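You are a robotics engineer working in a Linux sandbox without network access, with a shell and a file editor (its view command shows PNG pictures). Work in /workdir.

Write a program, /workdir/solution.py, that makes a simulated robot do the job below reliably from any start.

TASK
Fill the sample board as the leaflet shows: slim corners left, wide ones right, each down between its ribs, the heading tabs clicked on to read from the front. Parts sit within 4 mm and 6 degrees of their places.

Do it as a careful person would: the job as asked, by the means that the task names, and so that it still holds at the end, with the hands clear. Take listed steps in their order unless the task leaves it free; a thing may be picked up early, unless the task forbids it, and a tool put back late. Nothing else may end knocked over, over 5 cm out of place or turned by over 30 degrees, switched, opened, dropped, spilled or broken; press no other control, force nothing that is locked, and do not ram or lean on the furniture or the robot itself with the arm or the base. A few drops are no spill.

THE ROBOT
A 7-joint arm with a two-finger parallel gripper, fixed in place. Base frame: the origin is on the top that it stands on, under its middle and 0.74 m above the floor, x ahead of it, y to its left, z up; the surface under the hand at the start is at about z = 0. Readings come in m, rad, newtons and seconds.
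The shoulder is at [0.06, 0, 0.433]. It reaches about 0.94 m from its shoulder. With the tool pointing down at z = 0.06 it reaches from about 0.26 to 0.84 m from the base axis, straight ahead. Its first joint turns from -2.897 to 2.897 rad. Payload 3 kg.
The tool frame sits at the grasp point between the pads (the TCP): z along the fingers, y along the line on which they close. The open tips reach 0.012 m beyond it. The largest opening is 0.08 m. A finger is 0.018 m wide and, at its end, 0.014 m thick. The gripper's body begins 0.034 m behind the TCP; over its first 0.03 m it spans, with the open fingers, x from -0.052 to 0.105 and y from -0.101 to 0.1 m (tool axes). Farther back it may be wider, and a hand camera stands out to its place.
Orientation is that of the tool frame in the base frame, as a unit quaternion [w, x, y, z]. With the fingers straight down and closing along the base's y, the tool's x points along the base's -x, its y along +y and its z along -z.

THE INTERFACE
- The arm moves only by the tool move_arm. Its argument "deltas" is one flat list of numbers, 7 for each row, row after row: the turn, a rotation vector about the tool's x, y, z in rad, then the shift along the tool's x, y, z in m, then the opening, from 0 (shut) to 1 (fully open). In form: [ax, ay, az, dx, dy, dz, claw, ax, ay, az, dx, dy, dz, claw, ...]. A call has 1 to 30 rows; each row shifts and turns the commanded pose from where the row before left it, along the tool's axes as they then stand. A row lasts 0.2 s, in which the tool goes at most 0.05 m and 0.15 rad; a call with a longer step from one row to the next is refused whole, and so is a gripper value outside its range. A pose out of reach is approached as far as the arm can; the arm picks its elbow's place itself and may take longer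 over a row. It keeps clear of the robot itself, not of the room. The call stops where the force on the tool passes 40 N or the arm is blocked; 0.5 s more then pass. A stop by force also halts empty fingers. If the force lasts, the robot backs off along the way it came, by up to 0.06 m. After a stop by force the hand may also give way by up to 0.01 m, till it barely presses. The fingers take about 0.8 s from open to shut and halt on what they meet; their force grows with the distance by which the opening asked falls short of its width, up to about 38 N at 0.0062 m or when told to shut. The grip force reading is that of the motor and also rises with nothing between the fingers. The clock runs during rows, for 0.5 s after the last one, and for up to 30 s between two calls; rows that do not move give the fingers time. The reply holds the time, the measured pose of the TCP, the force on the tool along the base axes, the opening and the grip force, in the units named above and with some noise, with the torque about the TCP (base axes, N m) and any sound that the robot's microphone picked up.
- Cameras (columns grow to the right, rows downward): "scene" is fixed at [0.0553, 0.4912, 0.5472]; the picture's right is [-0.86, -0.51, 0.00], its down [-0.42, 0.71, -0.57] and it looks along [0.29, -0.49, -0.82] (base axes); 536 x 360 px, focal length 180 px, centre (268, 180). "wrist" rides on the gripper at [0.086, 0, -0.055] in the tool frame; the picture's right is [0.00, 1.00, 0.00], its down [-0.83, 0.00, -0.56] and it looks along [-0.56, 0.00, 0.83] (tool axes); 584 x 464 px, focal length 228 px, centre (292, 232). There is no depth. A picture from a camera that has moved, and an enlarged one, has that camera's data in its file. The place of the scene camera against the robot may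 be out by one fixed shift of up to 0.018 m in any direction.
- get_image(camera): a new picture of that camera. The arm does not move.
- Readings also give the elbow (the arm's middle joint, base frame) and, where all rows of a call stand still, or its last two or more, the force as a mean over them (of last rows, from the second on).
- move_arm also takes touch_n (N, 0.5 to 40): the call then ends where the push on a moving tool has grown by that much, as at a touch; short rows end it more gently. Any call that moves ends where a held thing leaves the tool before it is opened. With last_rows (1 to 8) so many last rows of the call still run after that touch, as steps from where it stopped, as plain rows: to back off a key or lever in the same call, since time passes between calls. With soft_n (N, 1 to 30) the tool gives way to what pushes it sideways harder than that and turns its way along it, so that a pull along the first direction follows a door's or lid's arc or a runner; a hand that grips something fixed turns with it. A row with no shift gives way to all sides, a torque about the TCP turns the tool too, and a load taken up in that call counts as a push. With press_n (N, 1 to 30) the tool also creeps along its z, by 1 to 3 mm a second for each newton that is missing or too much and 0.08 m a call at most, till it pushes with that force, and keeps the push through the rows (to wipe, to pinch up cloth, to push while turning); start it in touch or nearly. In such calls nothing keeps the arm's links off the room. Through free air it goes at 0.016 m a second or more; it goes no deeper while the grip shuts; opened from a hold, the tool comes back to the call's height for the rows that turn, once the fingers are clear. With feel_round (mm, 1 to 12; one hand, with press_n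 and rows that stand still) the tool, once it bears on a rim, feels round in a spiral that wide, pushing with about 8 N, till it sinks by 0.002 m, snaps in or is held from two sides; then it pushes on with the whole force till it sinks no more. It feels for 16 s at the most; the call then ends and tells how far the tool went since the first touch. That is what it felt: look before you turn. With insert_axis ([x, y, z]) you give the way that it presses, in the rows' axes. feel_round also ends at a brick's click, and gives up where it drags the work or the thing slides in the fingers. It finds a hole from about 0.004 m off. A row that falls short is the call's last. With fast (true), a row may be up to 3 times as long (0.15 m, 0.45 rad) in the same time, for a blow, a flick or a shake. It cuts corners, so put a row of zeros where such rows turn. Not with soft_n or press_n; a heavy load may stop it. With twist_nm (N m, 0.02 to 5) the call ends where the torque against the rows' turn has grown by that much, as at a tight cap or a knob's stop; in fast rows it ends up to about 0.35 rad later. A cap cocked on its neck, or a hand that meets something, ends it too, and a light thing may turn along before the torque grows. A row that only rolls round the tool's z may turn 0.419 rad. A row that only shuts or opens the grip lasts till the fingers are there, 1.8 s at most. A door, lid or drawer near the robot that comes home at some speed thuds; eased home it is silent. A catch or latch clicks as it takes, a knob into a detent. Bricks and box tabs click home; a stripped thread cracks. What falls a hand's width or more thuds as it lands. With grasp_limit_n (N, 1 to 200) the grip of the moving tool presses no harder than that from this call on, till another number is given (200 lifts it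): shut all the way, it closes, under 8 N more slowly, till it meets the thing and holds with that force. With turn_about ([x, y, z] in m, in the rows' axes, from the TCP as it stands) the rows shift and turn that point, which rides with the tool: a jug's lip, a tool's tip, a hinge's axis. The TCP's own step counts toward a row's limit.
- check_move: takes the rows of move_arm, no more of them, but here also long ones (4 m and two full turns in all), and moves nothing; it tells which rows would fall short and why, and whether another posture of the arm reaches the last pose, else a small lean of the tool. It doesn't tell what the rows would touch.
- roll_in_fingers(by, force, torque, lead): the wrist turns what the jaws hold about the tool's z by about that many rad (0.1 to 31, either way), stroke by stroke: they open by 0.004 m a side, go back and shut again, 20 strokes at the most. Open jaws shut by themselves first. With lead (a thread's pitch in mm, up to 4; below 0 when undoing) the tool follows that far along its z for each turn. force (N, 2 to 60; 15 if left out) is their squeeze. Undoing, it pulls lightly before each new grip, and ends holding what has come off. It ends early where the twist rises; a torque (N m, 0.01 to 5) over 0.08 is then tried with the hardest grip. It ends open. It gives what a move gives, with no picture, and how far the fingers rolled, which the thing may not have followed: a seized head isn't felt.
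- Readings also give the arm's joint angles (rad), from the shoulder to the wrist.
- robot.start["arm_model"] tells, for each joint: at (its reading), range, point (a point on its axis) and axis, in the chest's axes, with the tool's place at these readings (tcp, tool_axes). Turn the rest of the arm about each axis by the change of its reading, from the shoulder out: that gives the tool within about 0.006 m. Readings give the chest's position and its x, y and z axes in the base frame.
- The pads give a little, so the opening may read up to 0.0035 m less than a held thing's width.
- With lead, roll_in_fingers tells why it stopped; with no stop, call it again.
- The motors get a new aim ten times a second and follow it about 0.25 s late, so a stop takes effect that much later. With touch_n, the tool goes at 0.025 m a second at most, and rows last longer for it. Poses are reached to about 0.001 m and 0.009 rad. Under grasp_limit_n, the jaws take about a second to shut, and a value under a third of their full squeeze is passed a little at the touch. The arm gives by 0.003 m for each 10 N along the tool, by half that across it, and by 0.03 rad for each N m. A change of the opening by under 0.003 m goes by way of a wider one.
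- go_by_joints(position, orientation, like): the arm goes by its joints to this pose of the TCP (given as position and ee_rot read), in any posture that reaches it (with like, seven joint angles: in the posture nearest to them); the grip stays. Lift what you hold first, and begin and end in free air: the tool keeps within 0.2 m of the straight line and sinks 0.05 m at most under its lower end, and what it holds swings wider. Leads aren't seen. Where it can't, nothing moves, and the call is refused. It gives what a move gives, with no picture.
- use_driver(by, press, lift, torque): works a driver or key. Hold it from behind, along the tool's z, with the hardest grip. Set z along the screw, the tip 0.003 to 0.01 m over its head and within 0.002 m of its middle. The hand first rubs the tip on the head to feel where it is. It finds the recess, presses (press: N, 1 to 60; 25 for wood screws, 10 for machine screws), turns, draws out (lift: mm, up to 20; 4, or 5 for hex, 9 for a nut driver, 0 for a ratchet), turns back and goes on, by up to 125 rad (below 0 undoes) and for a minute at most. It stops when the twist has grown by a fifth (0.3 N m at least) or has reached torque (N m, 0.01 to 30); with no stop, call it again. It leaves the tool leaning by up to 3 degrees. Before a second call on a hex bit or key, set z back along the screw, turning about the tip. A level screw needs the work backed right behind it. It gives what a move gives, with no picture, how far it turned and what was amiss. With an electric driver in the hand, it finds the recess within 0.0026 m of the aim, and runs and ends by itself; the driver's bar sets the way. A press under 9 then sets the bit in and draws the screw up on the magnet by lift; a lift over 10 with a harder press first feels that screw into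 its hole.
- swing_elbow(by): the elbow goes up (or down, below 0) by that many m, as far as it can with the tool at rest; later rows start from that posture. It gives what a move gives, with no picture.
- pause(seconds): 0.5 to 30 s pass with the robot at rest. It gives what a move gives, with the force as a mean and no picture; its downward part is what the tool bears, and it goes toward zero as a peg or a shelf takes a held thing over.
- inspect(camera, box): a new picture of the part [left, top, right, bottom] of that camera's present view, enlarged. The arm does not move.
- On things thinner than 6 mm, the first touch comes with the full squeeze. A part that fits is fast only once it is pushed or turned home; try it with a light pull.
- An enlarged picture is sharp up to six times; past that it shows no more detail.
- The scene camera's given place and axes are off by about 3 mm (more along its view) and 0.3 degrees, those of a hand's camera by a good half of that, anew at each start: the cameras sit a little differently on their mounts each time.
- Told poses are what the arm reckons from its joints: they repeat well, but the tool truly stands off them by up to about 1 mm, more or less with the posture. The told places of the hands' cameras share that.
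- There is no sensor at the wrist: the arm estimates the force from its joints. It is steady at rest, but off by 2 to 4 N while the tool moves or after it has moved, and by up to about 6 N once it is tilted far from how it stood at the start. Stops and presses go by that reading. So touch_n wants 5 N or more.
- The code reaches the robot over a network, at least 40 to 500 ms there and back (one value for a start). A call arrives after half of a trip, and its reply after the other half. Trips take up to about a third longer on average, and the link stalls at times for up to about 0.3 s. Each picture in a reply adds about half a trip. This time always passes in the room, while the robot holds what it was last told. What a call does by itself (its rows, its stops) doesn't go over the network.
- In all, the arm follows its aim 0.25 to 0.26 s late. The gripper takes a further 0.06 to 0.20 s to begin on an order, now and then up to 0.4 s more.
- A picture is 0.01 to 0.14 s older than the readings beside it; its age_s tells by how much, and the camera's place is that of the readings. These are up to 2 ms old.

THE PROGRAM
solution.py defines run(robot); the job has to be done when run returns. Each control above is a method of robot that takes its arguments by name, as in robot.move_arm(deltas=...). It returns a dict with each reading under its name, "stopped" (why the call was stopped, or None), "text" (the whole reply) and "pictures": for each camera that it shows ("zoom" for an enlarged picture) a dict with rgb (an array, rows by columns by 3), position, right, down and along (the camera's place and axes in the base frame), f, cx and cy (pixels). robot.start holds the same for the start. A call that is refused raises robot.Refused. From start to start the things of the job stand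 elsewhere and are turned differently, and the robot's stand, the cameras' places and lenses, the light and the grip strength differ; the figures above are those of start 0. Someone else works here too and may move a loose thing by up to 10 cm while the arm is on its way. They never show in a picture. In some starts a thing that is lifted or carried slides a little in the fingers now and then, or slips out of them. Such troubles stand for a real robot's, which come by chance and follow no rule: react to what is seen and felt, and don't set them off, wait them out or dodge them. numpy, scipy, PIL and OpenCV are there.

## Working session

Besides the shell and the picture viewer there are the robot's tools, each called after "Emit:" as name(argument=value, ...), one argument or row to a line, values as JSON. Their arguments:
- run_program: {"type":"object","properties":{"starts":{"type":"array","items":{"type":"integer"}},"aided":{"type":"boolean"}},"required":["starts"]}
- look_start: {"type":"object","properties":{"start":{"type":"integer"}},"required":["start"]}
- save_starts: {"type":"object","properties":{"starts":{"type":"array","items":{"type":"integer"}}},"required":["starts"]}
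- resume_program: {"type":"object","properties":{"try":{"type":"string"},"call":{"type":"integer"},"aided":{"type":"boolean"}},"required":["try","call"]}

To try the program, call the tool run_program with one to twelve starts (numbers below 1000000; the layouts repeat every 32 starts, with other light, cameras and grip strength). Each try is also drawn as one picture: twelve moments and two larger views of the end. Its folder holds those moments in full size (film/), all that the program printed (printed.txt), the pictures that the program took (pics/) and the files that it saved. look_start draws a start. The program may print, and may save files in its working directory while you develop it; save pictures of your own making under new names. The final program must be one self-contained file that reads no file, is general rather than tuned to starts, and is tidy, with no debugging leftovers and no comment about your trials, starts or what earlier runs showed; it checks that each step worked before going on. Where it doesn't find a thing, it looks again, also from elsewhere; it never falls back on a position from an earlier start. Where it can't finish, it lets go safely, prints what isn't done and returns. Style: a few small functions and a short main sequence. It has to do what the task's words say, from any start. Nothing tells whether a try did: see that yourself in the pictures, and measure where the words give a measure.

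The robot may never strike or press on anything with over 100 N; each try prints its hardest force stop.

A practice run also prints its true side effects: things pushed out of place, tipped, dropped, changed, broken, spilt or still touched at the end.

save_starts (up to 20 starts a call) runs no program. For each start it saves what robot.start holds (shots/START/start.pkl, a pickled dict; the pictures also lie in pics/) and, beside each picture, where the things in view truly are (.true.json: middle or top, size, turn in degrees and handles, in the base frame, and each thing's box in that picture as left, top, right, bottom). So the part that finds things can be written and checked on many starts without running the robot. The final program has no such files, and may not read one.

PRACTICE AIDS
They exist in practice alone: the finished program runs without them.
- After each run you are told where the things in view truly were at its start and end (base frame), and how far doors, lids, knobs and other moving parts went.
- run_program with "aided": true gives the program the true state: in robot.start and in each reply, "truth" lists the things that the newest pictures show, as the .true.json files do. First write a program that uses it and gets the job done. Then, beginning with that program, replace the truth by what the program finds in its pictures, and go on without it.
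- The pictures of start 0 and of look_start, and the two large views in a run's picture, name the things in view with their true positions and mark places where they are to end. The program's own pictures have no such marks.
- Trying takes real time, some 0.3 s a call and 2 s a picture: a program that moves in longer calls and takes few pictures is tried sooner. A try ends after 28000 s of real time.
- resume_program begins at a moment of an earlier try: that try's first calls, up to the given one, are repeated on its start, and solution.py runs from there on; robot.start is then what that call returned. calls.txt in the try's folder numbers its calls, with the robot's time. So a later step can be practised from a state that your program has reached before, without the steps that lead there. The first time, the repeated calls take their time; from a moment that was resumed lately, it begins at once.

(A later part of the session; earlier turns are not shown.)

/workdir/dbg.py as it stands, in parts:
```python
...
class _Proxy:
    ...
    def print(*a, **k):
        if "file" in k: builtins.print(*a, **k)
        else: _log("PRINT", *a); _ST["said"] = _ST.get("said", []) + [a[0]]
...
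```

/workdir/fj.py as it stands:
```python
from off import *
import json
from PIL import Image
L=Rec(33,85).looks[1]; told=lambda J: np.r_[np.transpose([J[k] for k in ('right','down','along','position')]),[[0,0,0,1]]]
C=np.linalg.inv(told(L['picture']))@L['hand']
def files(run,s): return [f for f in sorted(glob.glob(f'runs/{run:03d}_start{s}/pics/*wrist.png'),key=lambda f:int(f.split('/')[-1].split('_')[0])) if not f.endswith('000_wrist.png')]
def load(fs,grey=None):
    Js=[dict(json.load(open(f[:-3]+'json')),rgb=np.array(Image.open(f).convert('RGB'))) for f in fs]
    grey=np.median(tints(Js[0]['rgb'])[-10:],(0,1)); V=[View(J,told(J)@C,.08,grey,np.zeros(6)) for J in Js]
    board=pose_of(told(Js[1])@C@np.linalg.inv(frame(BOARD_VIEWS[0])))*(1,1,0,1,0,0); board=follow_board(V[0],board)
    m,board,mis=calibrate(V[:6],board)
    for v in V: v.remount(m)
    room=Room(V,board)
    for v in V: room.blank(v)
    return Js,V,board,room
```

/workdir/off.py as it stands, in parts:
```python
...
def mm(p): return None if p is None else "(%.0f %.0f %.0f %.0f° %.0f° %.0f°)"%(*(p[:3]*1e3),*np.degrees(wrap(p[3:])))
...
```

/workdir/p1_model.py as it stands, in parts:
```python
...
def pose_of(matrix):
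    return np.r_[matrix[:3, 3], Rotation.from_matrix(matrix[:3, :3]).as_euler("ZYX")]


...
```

Emit:
run_program(
  starts=[6413,6427,6410,6416,6430],
  aided=false,
)

```text
start 6413: the program ran to its end; ended at 932 s after 625 calls; force stops 0; side effects: none; picture: runs/064_start6413/film.png
truly, at the start (base frame, m): sample board middle [0.303, 0.242, 0.011], turned -91.0 degrees; slim black corner sample middle [0.223, -0.014, 0.009], turned -95.0 degrees; slim white corner sample middle [0.373, 0.486, 0.009], turned -92.0 degrees; slim gold corner sample middle [0.335, -0.16, 0.009], turned -111.0 degrees; slim brown corner sample middle [0.278, 0.607, 0.009], turned -66.0 degrees; slim red corner sample middle [0.443, 0.483, 0.009], turned -87.0 degrees; medium white corner sample middle [0.279, 0.483, 0.009], turned -98.0 degrees; medium gold corner sample middle [0.441, 0.607, 0.009], turned -90.0 degrees; medium brown corner sample middle [0.441, -0.016, 0.009], turned -89.0 degrees; medium red corner sample middle [0.371, -0.013, 0.009], turned -94.0 degrees; wide black corner sample middle [0.443, -0.174, 0.009], turned -88.0 degrees; wide white corner sample middle [0.369, 0.608, 0.009], turned -92.0 degrees; wide gold corner sample middle [0.509, -0.017, 0.009], turned -87.0 degrees; wide brown corner sample middle [0.533, 0.651, 0.009], turned -108.0 degrees; wide red corner sample middle [0.522, 0.497, 0.009], turned -91.0 degrees; green heading tab middle [0.64, -0.102, 0.007], turned -80.0 degrees
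truly, at the end (base frame, m): sample board middle [0.302, 0.242, 0.011], turned -91.0 degrees; slim black corner sample middle [0.39, 0.348, 0.023], turned -91.0 degrees; slim white corner sample middle [0.34, 0.349, 0.023], turned -91.0 degrees; slim gold corner sample middle [0.288, 0.35, 0.023], turned -91.0 degrees; slim brown corner sample middle [0.238, 0.351, 0.023], turned -90.0 degrees; slim red corner sample middle [0.187, 0.352, 0.023], turned -92.0 degrees; medium black corner sample middle [0.387, 0.24, 0.023], turned -91.0 degrees; medium white corner sample middle [0.336, 0.242, 0.023], turned -91.0 degrees; medium gold corner sample middle [0.285, 0.242, 0.023], turned -91.0 degrees; medium brown corner sample middle [0.235, 0.243, 0.023], turned -92.0 degrees; medium red corner sample middle [0.184, 0.244, 0.023], turned -91.0 degrees; wide black corner sample middle [0.383, 0.132, 0.023], turned -91.0 degrees; wide white corner sample middle [0.332, 0.133, 0.023], turned -91.0 degrees; wide gold corner sample middle [0.282, 0.135, 0.023], turned -91.0 degrees; wide brown corner sample middle [0.231, 0.136, 0.023], turned -91.0 degrees; wide red corner sample middle [0.179, 0.136, 0.023], turned -91.0 degrees
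The board is filled.

start 6427: the program ran to its end; ended at 974 s after 763 calls; force stops 0; side effects: none; picture: runs/064_start6427/film.png
truly, at the start (base frame, m): sample board middle [0.27, 0.283, 0.011], turned -90.0 degrees; slim black corner sample middle [0.201, 0.024, 0.009], turned -99.0 degrees; slim white corner sample middle [0.278, 0.525, 0.009], turned -101.0 degrees; slim gold corner sample middle [0.317, -0.11, 0.009], turned -90.0 degrees; slim brown corner sample middle [0.193, 0.668, 0.009], turned -95.0 degrees; slim red corner sample middle [0.38, 0.525, 0.009], turned -82.0 degrees; medium black corner sample middle [0.234, -0.121, 0.009], turned -103.0 degrees; medium white corner sample middle [0.193, 0.521, 0.009], turned -89.0 degrees; medium gold corner sample middle [0.391, 0.657, 0.009], turned -90.0 degrees; medium brown corner sample middle [0.391, 0.034, 0.009], turned -89.0 degrees; medium red corner sample middle [0.321, 0.028, 0.009], turned -92.0 degrees; wide black corner sample middle [0.398, -0.11, 0.009], turned -83.0 degrees; wide white corner sample middle [0.319, 0.658, 0.009], turned -92.0 degrees; wide gold corner sample middle [0.459, 0.033, 0.009], turned -87.0 degrees; wide brown corner sample middle [0.467, 0.674, 0.009], turned -102.0 degrees; wide red corner sample middle [0.459, 0.534, 0.009], turned -89.0 degrees
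truly, at the end (base frame, m): sample board middle [0.27, 0.283, 0.011], turned -91.0 degrees; slim black corner sample middle [0.358, 0.391, 0.023], turned -90.0 degrees; slim white corner sample middle [0.306, 0.39, 0.023], turned -90.0 degrees; slim gold corner sample middle [0.256, 0.391, 0.023], turned -91.0 degrees; slim brown corner sample middle [0.205, 0.392, 0.023], turned -89.0 degrees; slim red corner sample middle [0.154, 0.392, 0.023], turned -90.0 degrees; medium black corner sample middle [0.354, 0.282, 0.023], turned -90.0 degrees; medium white corner sample middle [0.303, 0.282, 0.023], turned -91.0 degrees; medium gold corner sample middle [0.254, 0.283, 0.023], turned -91.0 degrees; medium brown corner sample middle [0.202, 0.284, 0.023], turned -91.0 degrees; medium red corner sample middle [0.151, 0.284, 0.023], turned -90.0 degrees; wide black corner sample middle [0.352, 0.175, 0.023], turned -90.0 degrees; wide white corner sample middle [0.301, 0.174, 0.023], turned -90.0 degrees; wide gold corner sample middle [0.249, 0.175, 0.023], turned -91.0 degrees; wide brown corner sample middle [0.199, 0.175, 0.023], turned -90.0 degrees; wide red corner sample middle [0.148, 0.176, 0.023], turned -90.0 degrees
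Trying again: the held thing left the tool.
Trying again: the held thing left the tool.
The board is filled.

start 6410: the program ran to its end; ended at 1176 s after 800 calls; force stops 0; side effects: none; picture: runs/064_start6410/film.png
truly, at the start (base frame, m): sample board middle [0.272, 0.28, 0.011], turned -86.0 degrees; slim black corner sample middle [0.229, 0.032, 0.009], turned -93.0 degrees; slim white corner sample middle [0.315, 0.53, 0.009], turned -93.0 degrees; slim gold corner sample middle [0.292, -0.113, 0.009], turned -93.0 degrees; slim brown corner sample middle [0.169, 0.688, 0.009], turned -102.0 degrees; slim red corner sample middle [0.393, 0.54, 0.009], turned -93.0 degrees; medium black corner sample middle [0.212, -0.084, 0.009], turned -86.0 degrees; medium white corner sample middle [0.214, 0.532, 0.009], turned 174.0 degrees; medium gold corner sample middle [0.391, 0.657, 0.009], turned -90.0 degrees; medium brown corner sample middle [0.391, 0.034, 0.009], turned -89.0 degrees; medium red corner sample middle [0.321, 0.037, 0.009], turned -94.0 degrees; wide black corner sample middle [0.397, -0.09, 0.009], turned -86.0 degrees; wide white corner sample middle [0.319, 0.658, 0.009], turned -92.0 degrees; wide gold corner sample middle [0.459, 0.033, 0.009], turned -87.0 degrees; wide brown corner sample middle [0.47, 0.693, 0.009], turned -94.0 degrees; wide red corner sample middle [0.459, 0.534, 0.009], turned -89.0 degrees
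truly, at the end (base frame, m): sample board middle [0.272, 0.279, 0.011], turned -86.0 degrees; slim black corner sample middle [0.35, 0.393, 0.023], turned -86.0 degrees; slim white corner sample middle [0.3, 0.39, 0.023], turned -86.0 degrees; slim gold corner sample middle [0.249, 0.385, 0.023], turned -86.0 degrees; slim brown corner sample middle [0.198, 0.382, 0.023], turned -86.0 degrees; slim red corner sample middle [0.147, 0.379, 0.023], turned -85.0 degrees; medium black corner sample middle [0.356, 0.285, 0.023], turned -86.0 degrees; medium white corner sample middle [0.306, 0.282, 0.023], turned -86.0 degrees; medium gold corner sample middle [0.255, 0.278, 0.023], turned -86.0 degrees; medium brown corner sample middle [0.204, 0.275, 0.023], turned -86.0 degrees; medium red corner sample middle [0.153, 0.271, 0.023], turned -86.0 degrees; wide black corner sample middle [0.362, 0.177, 0.023], turned -85.0 degrees; wide white corner sample middle [0.311, 0.174, 0.023], turned -86.0 degrees; wide gold corner sample middle [0.261, 0.171, 0.023], turned -85.0 degrees; wide brown corner sample middle [0.21, 0.166, 0.023], turned -85.0 degrees; wide red corner sample middle [0.158, 0.163, 0.023], turned -86.0 degrees
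Trying again: the medium white corner has slid in the fingers.
The board is filled.

start 6416: the program ran to its end; ended at 841 s after 659 calls; force stops 0; side effects: none; picture: runs/064_start6416/film.png
truly, at the start (base frame, m): sample board middle [0.357, 0.245, 0.011], turned -90.0 degrees; slim black corner sample middle [0.222, 0.0, 0.009], turned -60.0 degrees; slim white corner sample middle [0.36, 0.485, 0.009], turned -94.0 degrees; slim gold corner sample middle [0.34, -0.165, 0.009], turned -60.0 degrees; slim brown corner sample middle [0.283, 0.62, 0.009], turned -76.0 degrees; slim red corner sample middle [0.439, 0.483, 0.009], turned -93.0 degrees; medium black corner sample middle [0.21, -0.149, 0.009], turned -56.0 degrees; medium white corner sample middle [0.183, 0.484, 0.009], turned -123.0 degrees; medium gold corner sample middle [0.441, 0.607, 0.009], turned -90.0 degrees; medium brown corner sample middle [0.441, -0.016, 0.009], turned -89.0 degrees; medium red corner sample middle [0.371, -0.013, 0.009], turned -94.0 degrees; wide black corner sample middle [0.45, -0.141, 0.009], turned -87.0 degrees; wide white corner sample middle [0.369, 0.608, 0.009], turned -92.0 degrees; wide gold corner sample middle [0.509, -0.017, 0.009], turned -87.0 degrees; wide brown corner sample middle [0.511, 0.638, 0.009], turned -86.0 degrees; wide red corner sample middle [0.509, 0.484, 0.009], turned -89.0 degrees
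truly, at the end (base frame, m): sample board middle [0.357, 0.245, 0.011], turned -90.0 degrees; slim black corner sample middle [0.444, 0.353, 0.023], turned -90.0 degrees; slim white corner sample middle [0.393, 0.353, 0.023], turned -91.0 degrees; slim gold corner sample middle [0.343, 0.353, 0.023], turned -91.0 degrees; slim brown corner sample middle [0.292, 0.354, 0.023], turned -90.0 degrees; slim red corner sample middle [0.241, 0.354, 0.023], turned -90.0 degrees; medium black corner sample middle [0.442, 0.245, 0.023], turned -90.0 degrees; medium white corner sample middle [0.391, 0.246, 0.023], turned -90.0 degrees; medium gold corner sample middle [0.339, 0.245, 0.023], turned -90.0 degrees; medium brown corner sample middle [0.29, 0.246, 0.023], turned -90.0 degrees; medium red corner sample middle [0.238, 0.247, 0.023], turned -90.0 degrees; wide black corner sample middle [0.439, 0.136, 0.023], turned -91.0 degrees; wide white corner sample middle [0.388, 0.137, 0.023], turned -90.0 degrees; wide gold corner sample middle [0.337, 0.137, 0.023], turned -90.0 degrees; wide brown corner sample middle [0.287, 0.138, 0.023], turned -90.0 degrees; wide red corner sample middle [0.235, 0.138, 0.023], turned -90.0 degrees
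Trying again: the held thing left the tool.
The board is filled.

start 6430: the program ran to its end; ended at 942 s after 624 calls; force stops 2, the hardest at 40 N; side effects: none; picture: runs/064_start6430/film.png
truly, at the start (base frame, m): sample board middle [0.288, 0.238, 0.011], turned -92.0 degrees; slim black corner sample middle [0.209, -0.017, 0.009], turned -119.0 degrees; slim white corner sample middle [0.352, 0.49, 0.009], turned -83.0 degrees; slim gold corner sample middle [0.361, -0.17, 0.009], turned -103.0 degrees; slim brown corner sample middle [0.27, 0.629, 0.009], turned -64.0 degrees; slim red corner sample middle [0.429, 0.475, 0.009], turned -91.0 degrees; medium black corner sample middle [0.245, -0.167, 0.009], turned -50.0 degrees; medium white corner sample middle [0.262, 0.478, 0.009], turned -102.0 degrees; medium gold corner sample middle [0.441, 0.607, 0.009], turned -90.0 degrees; medium brown corner sample middle [0.441, -0.016, 0.009], turned -89.0 degrees; medium red corner sample middle [0.371, -0.013, 0.009], turned -94.0 degrees; wide black corner sample middle [0.439, -0.137, 0.009], turned -90.0 degrees; wide white corner sample middle [0.369, 0.608, 0.009], turned -92.0 degrees; wide gold corner sample middle [0.521, -0.054, 0.009], turned -93.0 degrees; wide brown corner sample middle [0.524, 0.619, 0.009], turned -95.0 degrees; wide red corner sample middle [0.521, 0.491, 0.009], turned -90.0 degrees
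truly, at the end (base frame, m): sample board middle [0.288, 0.237, 0.011], turned -92.0 degrees; slim black corner sample middle [0.378, 0.342, 0.023], turned -92.0 degrees; slim white corner sample middle [0.327, 0.343, 0.023], turned -92.0 degrees; slim gold corner sample middle [0.277, 0.345, 0.023], turned -92.0 degrees; slim brown corner sample middle [0.225, 0.347, 0.023], turned -92.0 degrees; slim red corner sample middle [0.174, 0.348, 0.023], turned -92.0 degrees; medium black corner sample middle [0.373, 0.234, 0.023], turned -92.0 degrees; medium white corner sample middle [0.322, 0.235, 0.023], turned -92.0 degrees; medium gold corner sample middle [0.271, 0.237, 0.023], turned -92.0 degrees; medium brown corner sample middle [0.22, 0.239, 0.023], turned -92.0 degrees; medium red corner sample middle [0.17, 0.241, 0.023], turned -92.0 degrees; wide black corner sample middle [0.368, 0.126, 0.023], turned -92.0 degrees; wide white corner sample middle [0.316, 0.128, 0.023], turned -93.0 degrees; wide gold corner sample middle [0.266, 0.129, 0.023], turned -92.0 degrees; wide brown corner sample middle [0.216, 0.131, 0.023], turned -92.0 degrees; wide red corner sample middle [0.163, 0.133, 0.023], turned -92.0 degrees
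The board is filled.
```

```bash
cd /workdir && python3 fin2.py 64 6413 6427 6410 6416 6430
```

```text
6413 leaflet 0 mm, board 1 mm, tabs 0.9mm/-0.9° 1.1mm/0.3° 1.8mm/0.3° | The board is filled. 
6427 leaflet 3 mm, board 0 mm, tabs 1.6mm/0.3° 1.7mm/0.3° 1.8mm/-0.3° | the held thing left the tool. the held thing left the tool. The board is filled. 
6410 leaflet 1 mm, board 1 mm, tabs 0.4mm/-0.3° 1.5mm/0.9° 2.3mm/0.6° | the medium white corner has slid in the fingers. The board is filled. 
6416 leaflet 1 mm, board 0 mm, tabs 1.1mm/0.0° 0.9mm/-0.6° 2.0mm/0.6° | the held thing left the tool. The board is filled. 
6430 leaflet 0 mm, board 0 mm, tabs 0.6mm/0.0° 0.9mm/-0.3° 1.8mm/-0.6° | The board is filled. 
```

View /workdir/v/a.png

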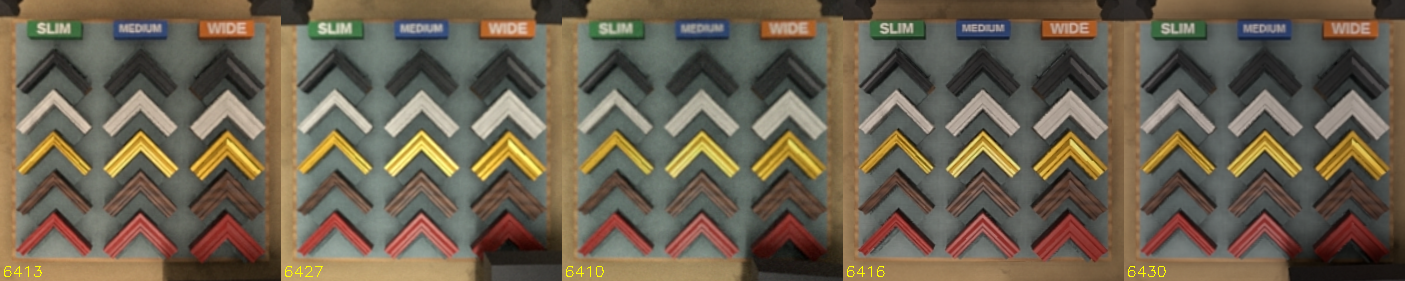

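Emit:
run_program(
  starts=[6421,6400,6405,6431,6412],
  aided=false,
)

```text
start 6421: the program ran to its end; ended at 989 s after 701 calls; force stops 0; side effects: none; picture: runs/065_start6421/film.png
truly, at the start (base frame, m): sample board middle [0.308, 0.288, 0.011], turned -95.0 degrees; slim black corner sample middle [0.3, -0.014, 0.009], turned -90.0 degrees; slim white corner sample middle [0.373, 0.536, 0.009], turned -92.0 degrees; slim gold corner sample middle [0.372, -0.087, 0.009], turned -91.0 degrees; slim brown corner sample middle [0.218, 0.655, 0.009], turned -53.0 degrees; slim red corner sample middle [0.443, 0.533, 0.009], turned -87.0 degrees; medium black corner sample middle [0.204, -0.01, 0.009], turned -75.0 degrees; medium white corner sample middle [0.301, 0.535, 0.009], turned -91.0 degrees; medium gold corner sample middle [0.452, 0.649, 0.009], turned -89.0 degrees; medium brown corner sample middle [0.441, 0.034, 0.009], turned -89.0 degrees; medium red corner sample middle [0.371, 0.037, 0.009], turned -94.0 degrees; wide black corner sample middle [0.439, -0.087, 0.009], turned -90.0 degrees; wide white corner sample middle [0.369, 0.658, 0.009], turned -92.0 degrees; wide gold corner sample middle [0.518, 0.036, 0.009], turned -85.0 degrees; wide brown corner sample middle [0.529, 0.671, 0.009], turned -90.0 degrees; wide red corner sample middle [0.509, 0.534, 0.009], turned -89.0 degrees
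truly, at the end (base frame, m): sample board middle [0.309, 0.289, 0.011], turned -95.0 degrees; slim black corner sample middle [0.404, 0.389, 0.023], turned -95.0 degrees; slim white corner sample middle [0.354, 0.394, 0.023], turned -94.0 degrees; slim gold corner sample middle [0.303, 0.398, 0.023], turned -94.0 degrees; slim brown corner sample middle [0.252, 0.402, 0.023], turned -94.0 degrees; slim red corner sample middle [0.201, 0.407, 0.023], turned -94.0 degrees; medium black corner sample middle [0.393, 0.281, 0.023], turned -95.0 degrees; medium white corner sample middle [0.343, 0.286, 0.023], turned -94.0 degrees; medium gold corner sample middle [0.292, 0.29, 0.023], turned -94.0 degrees; medium brown corner sample middle [0.241, 0.295, 0.023], turned -94.0 degrees; medium red corner sample middle [0.19, 0.299, 0.023], turned -94.0 degrees; wide black corner sample middle [0.382, 0.175, 0.023], turned -94.0 degrees; wide white corner sample middle [0.331, 0.179, 0.023], turned -94.0 degrees; wide gold corner sample middle [0.281, 0.184, 0.023], turned -95.0 degrees; wide brown corner sample middle [0.229, 0.187, 0.023], turned -95.0 degrees; wide red corner sample middle [0.179, 0.192, 0.023], turned -95.0 degrees
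The board is filled.

start 6400: the program ran to its end; ended at 919 s after 578 calls; force stops 0; side effects: none; picture: runs/065_start6400/film.png
truly, at the start (base frame, m): sample board middle [0.349, 0.233, 0.011], turned -87.0 degrees; slim black corner sample middle [0.302, -0.016, 0.009], turned -89.0 degrees; slim white corner sample middle [0.373, 0.486, 0.009], turned -92.0 degrees; slim gold corner sample middle [0.325, -0.181, 0.009], turned -77.0 degrees; slim brown corner sample middle [0.175, 0.515, 0.009], turned -74.0 degrees; slim red corner sample middle [0.443, 0.483, 0.009], turned -87.0 degrees; medium black corner sample middle [0.197, -0.037, 0.009], turned -122.0 degrees; medium white corner sample middle [0.292, 0.489, 0.009], turned -84.0 degrees; medium gold corner sample middle [0.441, 0.607, 0.009], turned -90.0 degrees; medium brown corner sample middle [0.441, -0.016, 0.009], turned -89.0 degrees; medium red corner sample middle [0.372, -0.018, 0.009], turned -90.0 degrees; wide black corner sample middle [0.439, -0.137, 0.009], turned -90.0 degrees; wide white corner sample middle [0.369, 0.608, 0.009], turned -92.0 degrees; wide gold corner sample middle [0.509, -0.017, 0.009], turned -87.0 degrees; wide brown corner sample middle [0.519, 0.601, 0.009], turned -98.0 degrees; wide red corner sample middle [0.509, 0.484, 0.009], turned -89.0 degrees
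truly, at the end (base frame, m): sample board middle [0.349, 0.233, 0.011], turned -87.0 degrees; slim black corner sample middle [0.43, 0.346, 0.023], turned -85.0 degrees; slim white corner sample middle [0.378, 0.343, 0.023], turned -86.0 degrees; slim gold corner sample middle [0.328, 0.341, 0.023], turned -87.0 degrees; slim brown corner sample middle [0.276, 0.337, 0.023], turned -87.0 degrees; slim red corner sample middle [0.226, 0.334, 0.023], turned -86.0 degrees; medium black corner sample middle [0.434, 0.238, 0.023], turned -86.0 degrees; medium white corner sample middle [0.383, 0.235, 0.023], turned -87.0 degrees; medium gold corner sample middle [0.332, 0.232, 0.023], turned -86.0 degrees; medium brown corner sample middle [0.281, 0.229, 0.023], turned -86.0 degrees; medium red corner sample middle [0.23, 0.226, 0.023], turned -86.0 degrees; wide black corner sample middle [0.438, 0.13, 0.023], turned -86.0 degrees; wide white corner sample middle [0.388, 0.127, 0.023], turned -87.0 degrees; wide gold corner sample middle [0.337, 0.124, 0.023], turned -86.0 degrees; wide brown corner sample middle [0.286, 0.121, 0.023], turned -86.0 degrees; wide red corner sample middle [0.235, 0.118, 0.023], turned -86.0 degrees
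The board is filled.

start 6405: the program ran to its end; ended at 718 s after 545 calls; force stops 0; side effects: none; picture: runs/065_start6405/film.png
truly, at the start (base frame, m): sample board middle [0.367, -0.073, 0.011], turned -91.0 degrees; slim black corner sample middle [0.293, -0.326, 0.009], turned -85.0 degrees; slim white corner sample middle [0.305, 0.172, 0.009], turned -106.0 degrees; slim gold corner sample middle [0.325, -0.466, 0.009], turned -61.0 degrees; slim brown corner sample middle [0.257, 0.336, 0.009], turned -95.0 degrees; slim red corner sample middle [0.427, 0.184, 0.009], turned -69.0 degrees; medium white corner sample middle [0.197, 0.188, 0.009], turned -123.0 degrees; medium gold corner sample middle [0.445, 0.325, 0.009], turned -90.0 degrees; medium brown corner sample middle [0.441, -0.316, 0.009], turned -89.0 degrees; medium red corner sample middle [0.371, -0.313, 0.009], turned -94.0 degrees; wide black corner sample middle [0.454, -0.462, 0.009], turned -95.0 degrees; wide white corner sample middle [0.369, 0.308, 0.009], turned -92.0 degrees; wide gold corner sample middle [0.509, -0.317, 0.009], turned -87.0 degrees; wide brown corner sample middle [0.529, 0.309, 0.009], turned -92.0 degrees; wide red corner sample middle [0.509, 0.184, 0.009], turned -89.0 degrees; green heading tab middle [0.572, -0.445, 0.007], turned -93.0 degrees
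truly, at the end (base frame, m): sample board middle [0.366, -0.072, 0.011], turned -91.0 degrees; slim black corner sample middle [0.454, 0.036, 0.023], turned -91.0 degrees; slim white corner sample middle [0.403, 0.036, 0.023], turned -90.0 degrees; slim gold corner sample middle [0.352, 0.037, 0.023], turned -90.0 degrees; slim brown corner sample middle [0.302, 0.037, 0.023], turned -91.0 degrees; slim red corner sample middle [0.251, 0.038, 0.023], turned -90.0 degrees; medium black corner sample middle [0.451, -0.073, 0.023], turned -91.0 degrees; medium white corner sample middle [0.4, -0.071, 0.023], turned -91.0 degrees; medium gold corner sample middle [0.349, -0.071, 0.023], turned -90.0 degrees; medium brown corner sample middle [0.298, -0.07, 0.023], turned -91.0 degrees; medium red corner sample middle [0.246, -0.07, 0.023], turned -91.0 degrees; wide black corner sample middle [0.448, -0.181, 0.023], turned -90.0 degrees; wide white corner sample middle [0.397, -0.18, 0.023], turned -90.0 degrees; wide gold corner sample middle [0.345, -0.18, 0.023], turned -91.0 degrees; wide brown corner sample middle [0.295, -0.179, 0.023], turned -90.0 degrees; wide red corner sample middle [0.244, -0.178, 0.023], turned -91.0 degrees
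The board is filled.

start 6431: the program ran to its end; ended at 910 s after 741 calls; force stops 0; side effects: none; picture: runs/065_start6431/film.png
truly, at the start (base frame, m): sample board middle [0.369, 0.036, 0.011], turned -91.0 degrees; slim white corner sample middle [0.348, 0.286, 0.009], turned -77.0 degrees; slim brown corner sample middle [0.268, 0.43, 0.009], turned -98.0 degrees; slim red corner sample middle [0.442, 0.283, 0.009], turned -87.0 degrees; medium white corner sample middle [0.216, 0.299, 0.009], turned -91.0 degrees; medium gold corner sample middle [0.451, 0.423, 0.009], turned -87.0 degrees; medium brown corner sample middle [0.441, -0.216, 0.009], turned -89.0 degrees; medium red corner sample middle [0.371, -0.213, 0.009], turned -94.0 degrees; wide white corner sample middle [0.369, 0.408, 0.009], turned -92.0 degrees; wide gold corner sample middle [0.509, -0.217, 0.009], turned -87.0 degrees; wide brown corner sample middle [0.551, 0.439, 0.009], turned -82.0 degrees; wide red corner sample middle [0.509, 0.284, 0.009], turned -89.0 degrees; green heading tab middle [0.635, -0.26, 0.007], turned -96.0 degrees; blue heading tab middle [0.647, 0.336, 0.007], turned -115.0 degrees; orange heading tab middle [0.527, -0.323, 0.007], turned -97.0 degrees; sample board leaflet middle [0.644, 0.035, 0.133], turned -90.0 degrees
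truly, at the end (base frame, m): sample board middle [0.37, 0.033, 0.011], turned -91.0 degrees; slim black corner sample middle [0.459, 0.139, 0.023], turned -92.0 degrees; slim white corner sample middle [0.409, 0.14, 0.023], turned -92.0 degrees; slim gold corner sample middle [0.357, 0.14, 0.023], turned -91.0 degrees; slim brown corner sample middle [0.306, 0.142, 0.023], turned -92.0 degrees; slim red corner sample middle [0.256, 0.143, 0.023], turned -92.0 degrees; medium black corner sample middle [0.455, 0.03, 0.023], turned -91.0 degrees; medium white corner sample middle [0.404, 0.031, 0.023], turned -92.0 degrees; medium gold corner sample middle [0.354, 0.033, 0.023], turned -92.0 degrees; medium brown corner sample middle [0.303, 0.034, 0.023], turned -91.0 degrees; medium red corner sample middle [0.252, 0.035, 0.023], turned -92.0 degrees; wide black corner sample middle [0.451, -0.078, 0.023], turned -91.0 degrees; wide white corner sample middle [0.4, -0.077, 0.023], turned -91.0 degrees; wide gold corner sample middle [0.349, -0.076, 0.023], turned -92.0 degrees; wide brown corner sample middle [0.298, -0.074, 0.023], turned -91.0 degrees; wide red corner sample middle [0.246, -0.073, 0.023], turned -91.0 degrees
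Trying again: the held thing left the tool.
Trying again: the slim black corner does not go into its place.
The board is filled.

start 6412: the program ran to its end; ended at 1155 s after 778 calls; force stops 1, the hardest at 40 N; side effects: none; picture: runs/065_start6412/film.png
truly, at the start (base frame, m): sample board middle [0.356, 0.035, 0.011], turned -86.0 degrees; slim white corner sample middle [0.328, 0.277, 0.009], turned -95.0 degrees; slim brown corner sample middle [0.219, 0.415, 0.009], turned -85.0 degrees; slim red corner sample middle [0.411, 0.284, 0.009], turned -79.0 degrees; medium white corner sample middle [0.246, 0.287, 0.009], turned -92.0 degrees; medium gold corner sample middle [0.441, 0.407, 0.009], turned -90.0 degrees; medium brown corner sample middle [0.441, -0.216, 0.009], turned -89.0 degrees; wide white corner sample middle [0.369, 0.408, 0.009], turned -92.0 degrees; wide gold corner sample middle [0.519, -0.232, 0.009], turned -89.0 degrees; wide brown corner sample middle [0.522, 0.433, 0.009], turned -105.0 degrees; wide red corner sample middle [0.509, 0.284, 0.009], turned -89.0 degrees; blue heading tab middle [0.645, 0.314, 0.007], turned -57.0 degrees; sample board leaflet middle [0.648, 0.037, 0.133], turned -90.0 degrees
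truly, at the end (base frame, m): sample board middle [0.356, 0.034, 0.011], turned -87.0 degrees; slim black corner sample middle [0.435, 0.147, 0.023], turned -87.0 degrees; slim white corner sample middle [0.384, 0.144, 0.023], turned -87.0 degrees; slim gold corner sample middle [0.333, 0.141, 0.023], turned -87.0 degrees; slim brown corner sample middle [0.283, 0.138, 0.023], turned -86.0 degrees; slim red corner sample middle [0.231, 0.135, 0.023], turned -87.0 degrees; medium black corner sample middle [0.44, 0.039, 0.023], turned -87.0 degrees; medium white corner sample middle [0.389, 0.036, 0.023], turned -86.0 degrees; medium gold corner sample middle [0.338, 0.033, 0.023], turned -87.0 degrees; medium brown corner sample middle [0.288, 0.03, 0.023], turned -87.0 degrees; medium red corner sample middle [0.237, 0.027, 0.023], turned -86.0 degrees; wide black corner sample middle [0.445, -0.069, 0.023], turned -87.0 degrees; wide white corner sample middle [0.394, -0.072, 0.023], turned -86.0 degrees; wide gold corner sample middle [0.343, -0.074, 0.023], turned -87.0 degrees; wide brown corner sample middle [0.292, -0.079, 0.023], turned -87.0 degrees; wide red corner sample middle [0.241, -0.082, 0.023], turned -87.0 degrees
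Trying again: a pose is out of reach.
Trying again: stopped in row 3: the held thing left the tool.
The board is filled.
```

```bash
cd /workdir && python3 fin2.py 65 6421 6400 6405 6431 6412; md5sum solution.py runs/065_start6412/solution.py runs/064_start6413/solution.py; grep -nE "open\(|pickle|truth|import " solution.py
```

```text
6421 leaflet 1 mm, board 1 mm, tabs 0.5mm/-0.9° 0.5mm/0.0° 1.5mm/1.1° | The board is filled. 
6400 leaflet 1 mm, board 0 mm, tabs 0.8mm/-0.6° 0.5mm/0.0° 1.8mm/0.3° | The board is filled. 
6405 leaflet 2 mm, board 1 mm, tabs 2.4mm/-1.1° 1.3mm/-0.6° 1.8mm/0.0° | The board is filled. 
6431 leaflet 1 mm, board 4 mm, tabs 1.4mm/-0.3° 1.5mm/0.3° 1.8mm/0.3° | the held thing left the tool. the slim black corner does not go into its place. The board is filled. 
6412 leaflet 0 mm, board 1 mm, tabs 1.3mm/0.0° 1.7mm/-0.9° 2.0mm/0.0° | a pose is out of reach. stopped in row 3: the held thing left the tool. The board is filled. 
8ffc7b2d673ebbd7881e676b8a53e9c9  solution.py
8ffc7b2d673ebbd7881e676b8a53e9c9  runs/065_start6412/solution.py
8ffc7b2d673ebbd7881e676b8a53e9c9  runs/064_start6413/solution.py
3:from copy import copy
4:from dataclasses import dataclass, replace
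5:from functools import cache, partial
6:from itertools import islice, product
8:import cv2
9:import numpy as np
10:from scipy.optimize import least_squares, linear_sum_assignment
11:from scipy.spatial.transform import Rotation
716:def in_the_open(room, pose):
728:    first, last = in_the_open(room, start), in_the_open(room, end)
735:    return [in_the_open(room, pose) for pose in swing] + [end]
949:            x, y = (in_the_open(self.room, pose) - pose)[:2]
```

View /workdir/v/a.png

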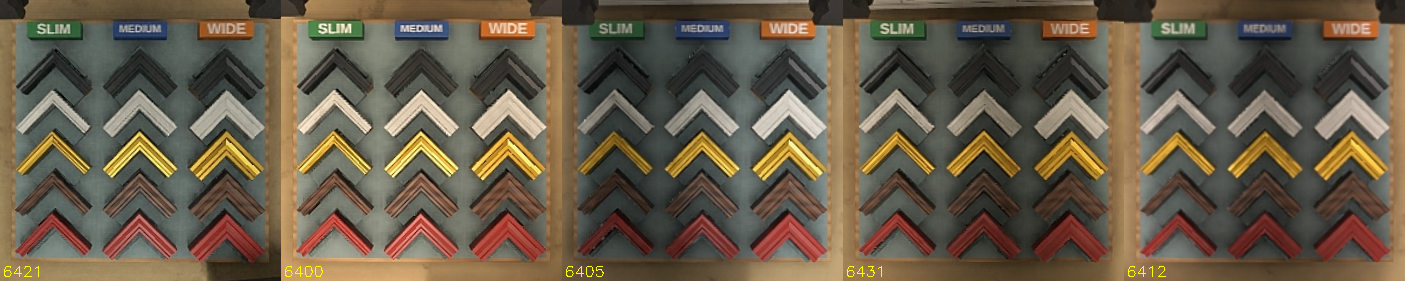

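```bash
cd /workdir && awk '{printf "%s", ($4=="get_image")?"I":($4=="move_arm")?"M":"j"}' runs/065_start6412/calls.txt | fold -w 160; echo; python3 - <<'E'
from fj import *
fs=files(65,6412)
for f in fs[:26]:
    J=json.load(open(f[:-3]+'json')); print(f.split('/')[-1][:3],mm(pose_of(told(J)@C)),end='; ')
E
```

```text
jjjIjjjIjjjjIjjjIjjjjIjjjjIjjjjjIjjIjjjIjjjIMjjjjjIMMMjjjjjIMMMMIjjMjjjIMMMjjjjjIMMMMIjjMjjjjjIMMMjjjMMMMjMjjjjIjjjIjjjIjjjIjjjjIjjjjIjjjjjIjjjIjjjjjjIjjjjIMjjj
IMMMjjjMMMMIjMjjjIMMMjjjjjjIMMMMIjMjjIMMMjjjIMMMMIjMjjjjjIMMMjjjjjjIMMMMMMIjMjjjjIMMMjjjjjjIMMMMMIjjjMjjjIMMMjjjjjIMMMMIjjMjjjjIMMMjjjjjjIMMMMIjjMjjjIMMMjjjjIMM
MMIjMjjjjIMMMjjjjjIMMMMIjMjjjjIMMMjjjjjjjIMMMMIjjjMjjjjjIMMMjjjjjjjIMMMMMIjjMjjjjIMMMjjjjIMMMMIjMjjjjIMMMjjjjjIMMMMMMMIjMjjjIMMMjjjjIMMMMIjMjjjIMMMjjjjjIMMMMIjM
jjjjjIMMMjjjjjMMMMIjMjjjIMMMMjMjjjIjjjIjjjIjjjIjjjjIjjjjIjjjjIjjjIjjjjjjIjjjIjjjjIjjjjjjjIMMMjjjjjjjMMMMIjjjjjjMjjjIjjjjjjjIMMMjjjjjMMMMIjjjMjjjIMMMjjjMMMMIjjjj
MjjjIMMMjjjjjMMMMIjjjjMjjjIMMMjjjjjMMMMIjMjjjjjIMMMjjjjjjIMMMMMMMMIjMjjjjjIMMMjjjjjjIMMMMIjMjjIjjjIjjjjIjjjIjjjjIjjjjIjjjjIjjjIjjjjjjIjjjI
004 (378 52 340 0° 26° 0°); 009 (403 39 280 4° 26° -0°); 015 (384 37 240 -53° 23° 0°); 020 (379 -43 110 -42° 14° 0°); 026 (368 116 110 49° 15° 0°); 032 (382 38 240 90° 23° 0°); 039 (316 315 260 4° 29° 0°); 043 (504 327 280 4° 14° 0°); 048 (542 -231 279 4° 14° 0°); 052 (372 -243 260 4° 29° 0°); 061 (406 306 64 56° 31° 0°); 072 (230 158 63 49° 32° 0°); 078 (230 158 63 49° 32° 0°); 087 (214 436 59 51° -0° 0°); 098 (279 159 60 49° -0° 0°); 104 (279 158 60 49° 0° -0°); 115 (371 -379 62 -44° -14° 0°); 135 (378 52 340 0° 26° 0°); 139 (404 40 280 4° 26° -0°); 144 (385 39 240 -54° 23° -0°); 148 (380 -41 110 -42° 14° 0°); 154 (368 117 110 49° 14° 0°); 159 (373 37 240 90° 23° 0°); 166 (315 314 260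 4° 29° -0°); 170 (505 327 280 4° 14° -0°); 178 (542 -232 280 4° 14° 0°); 
```

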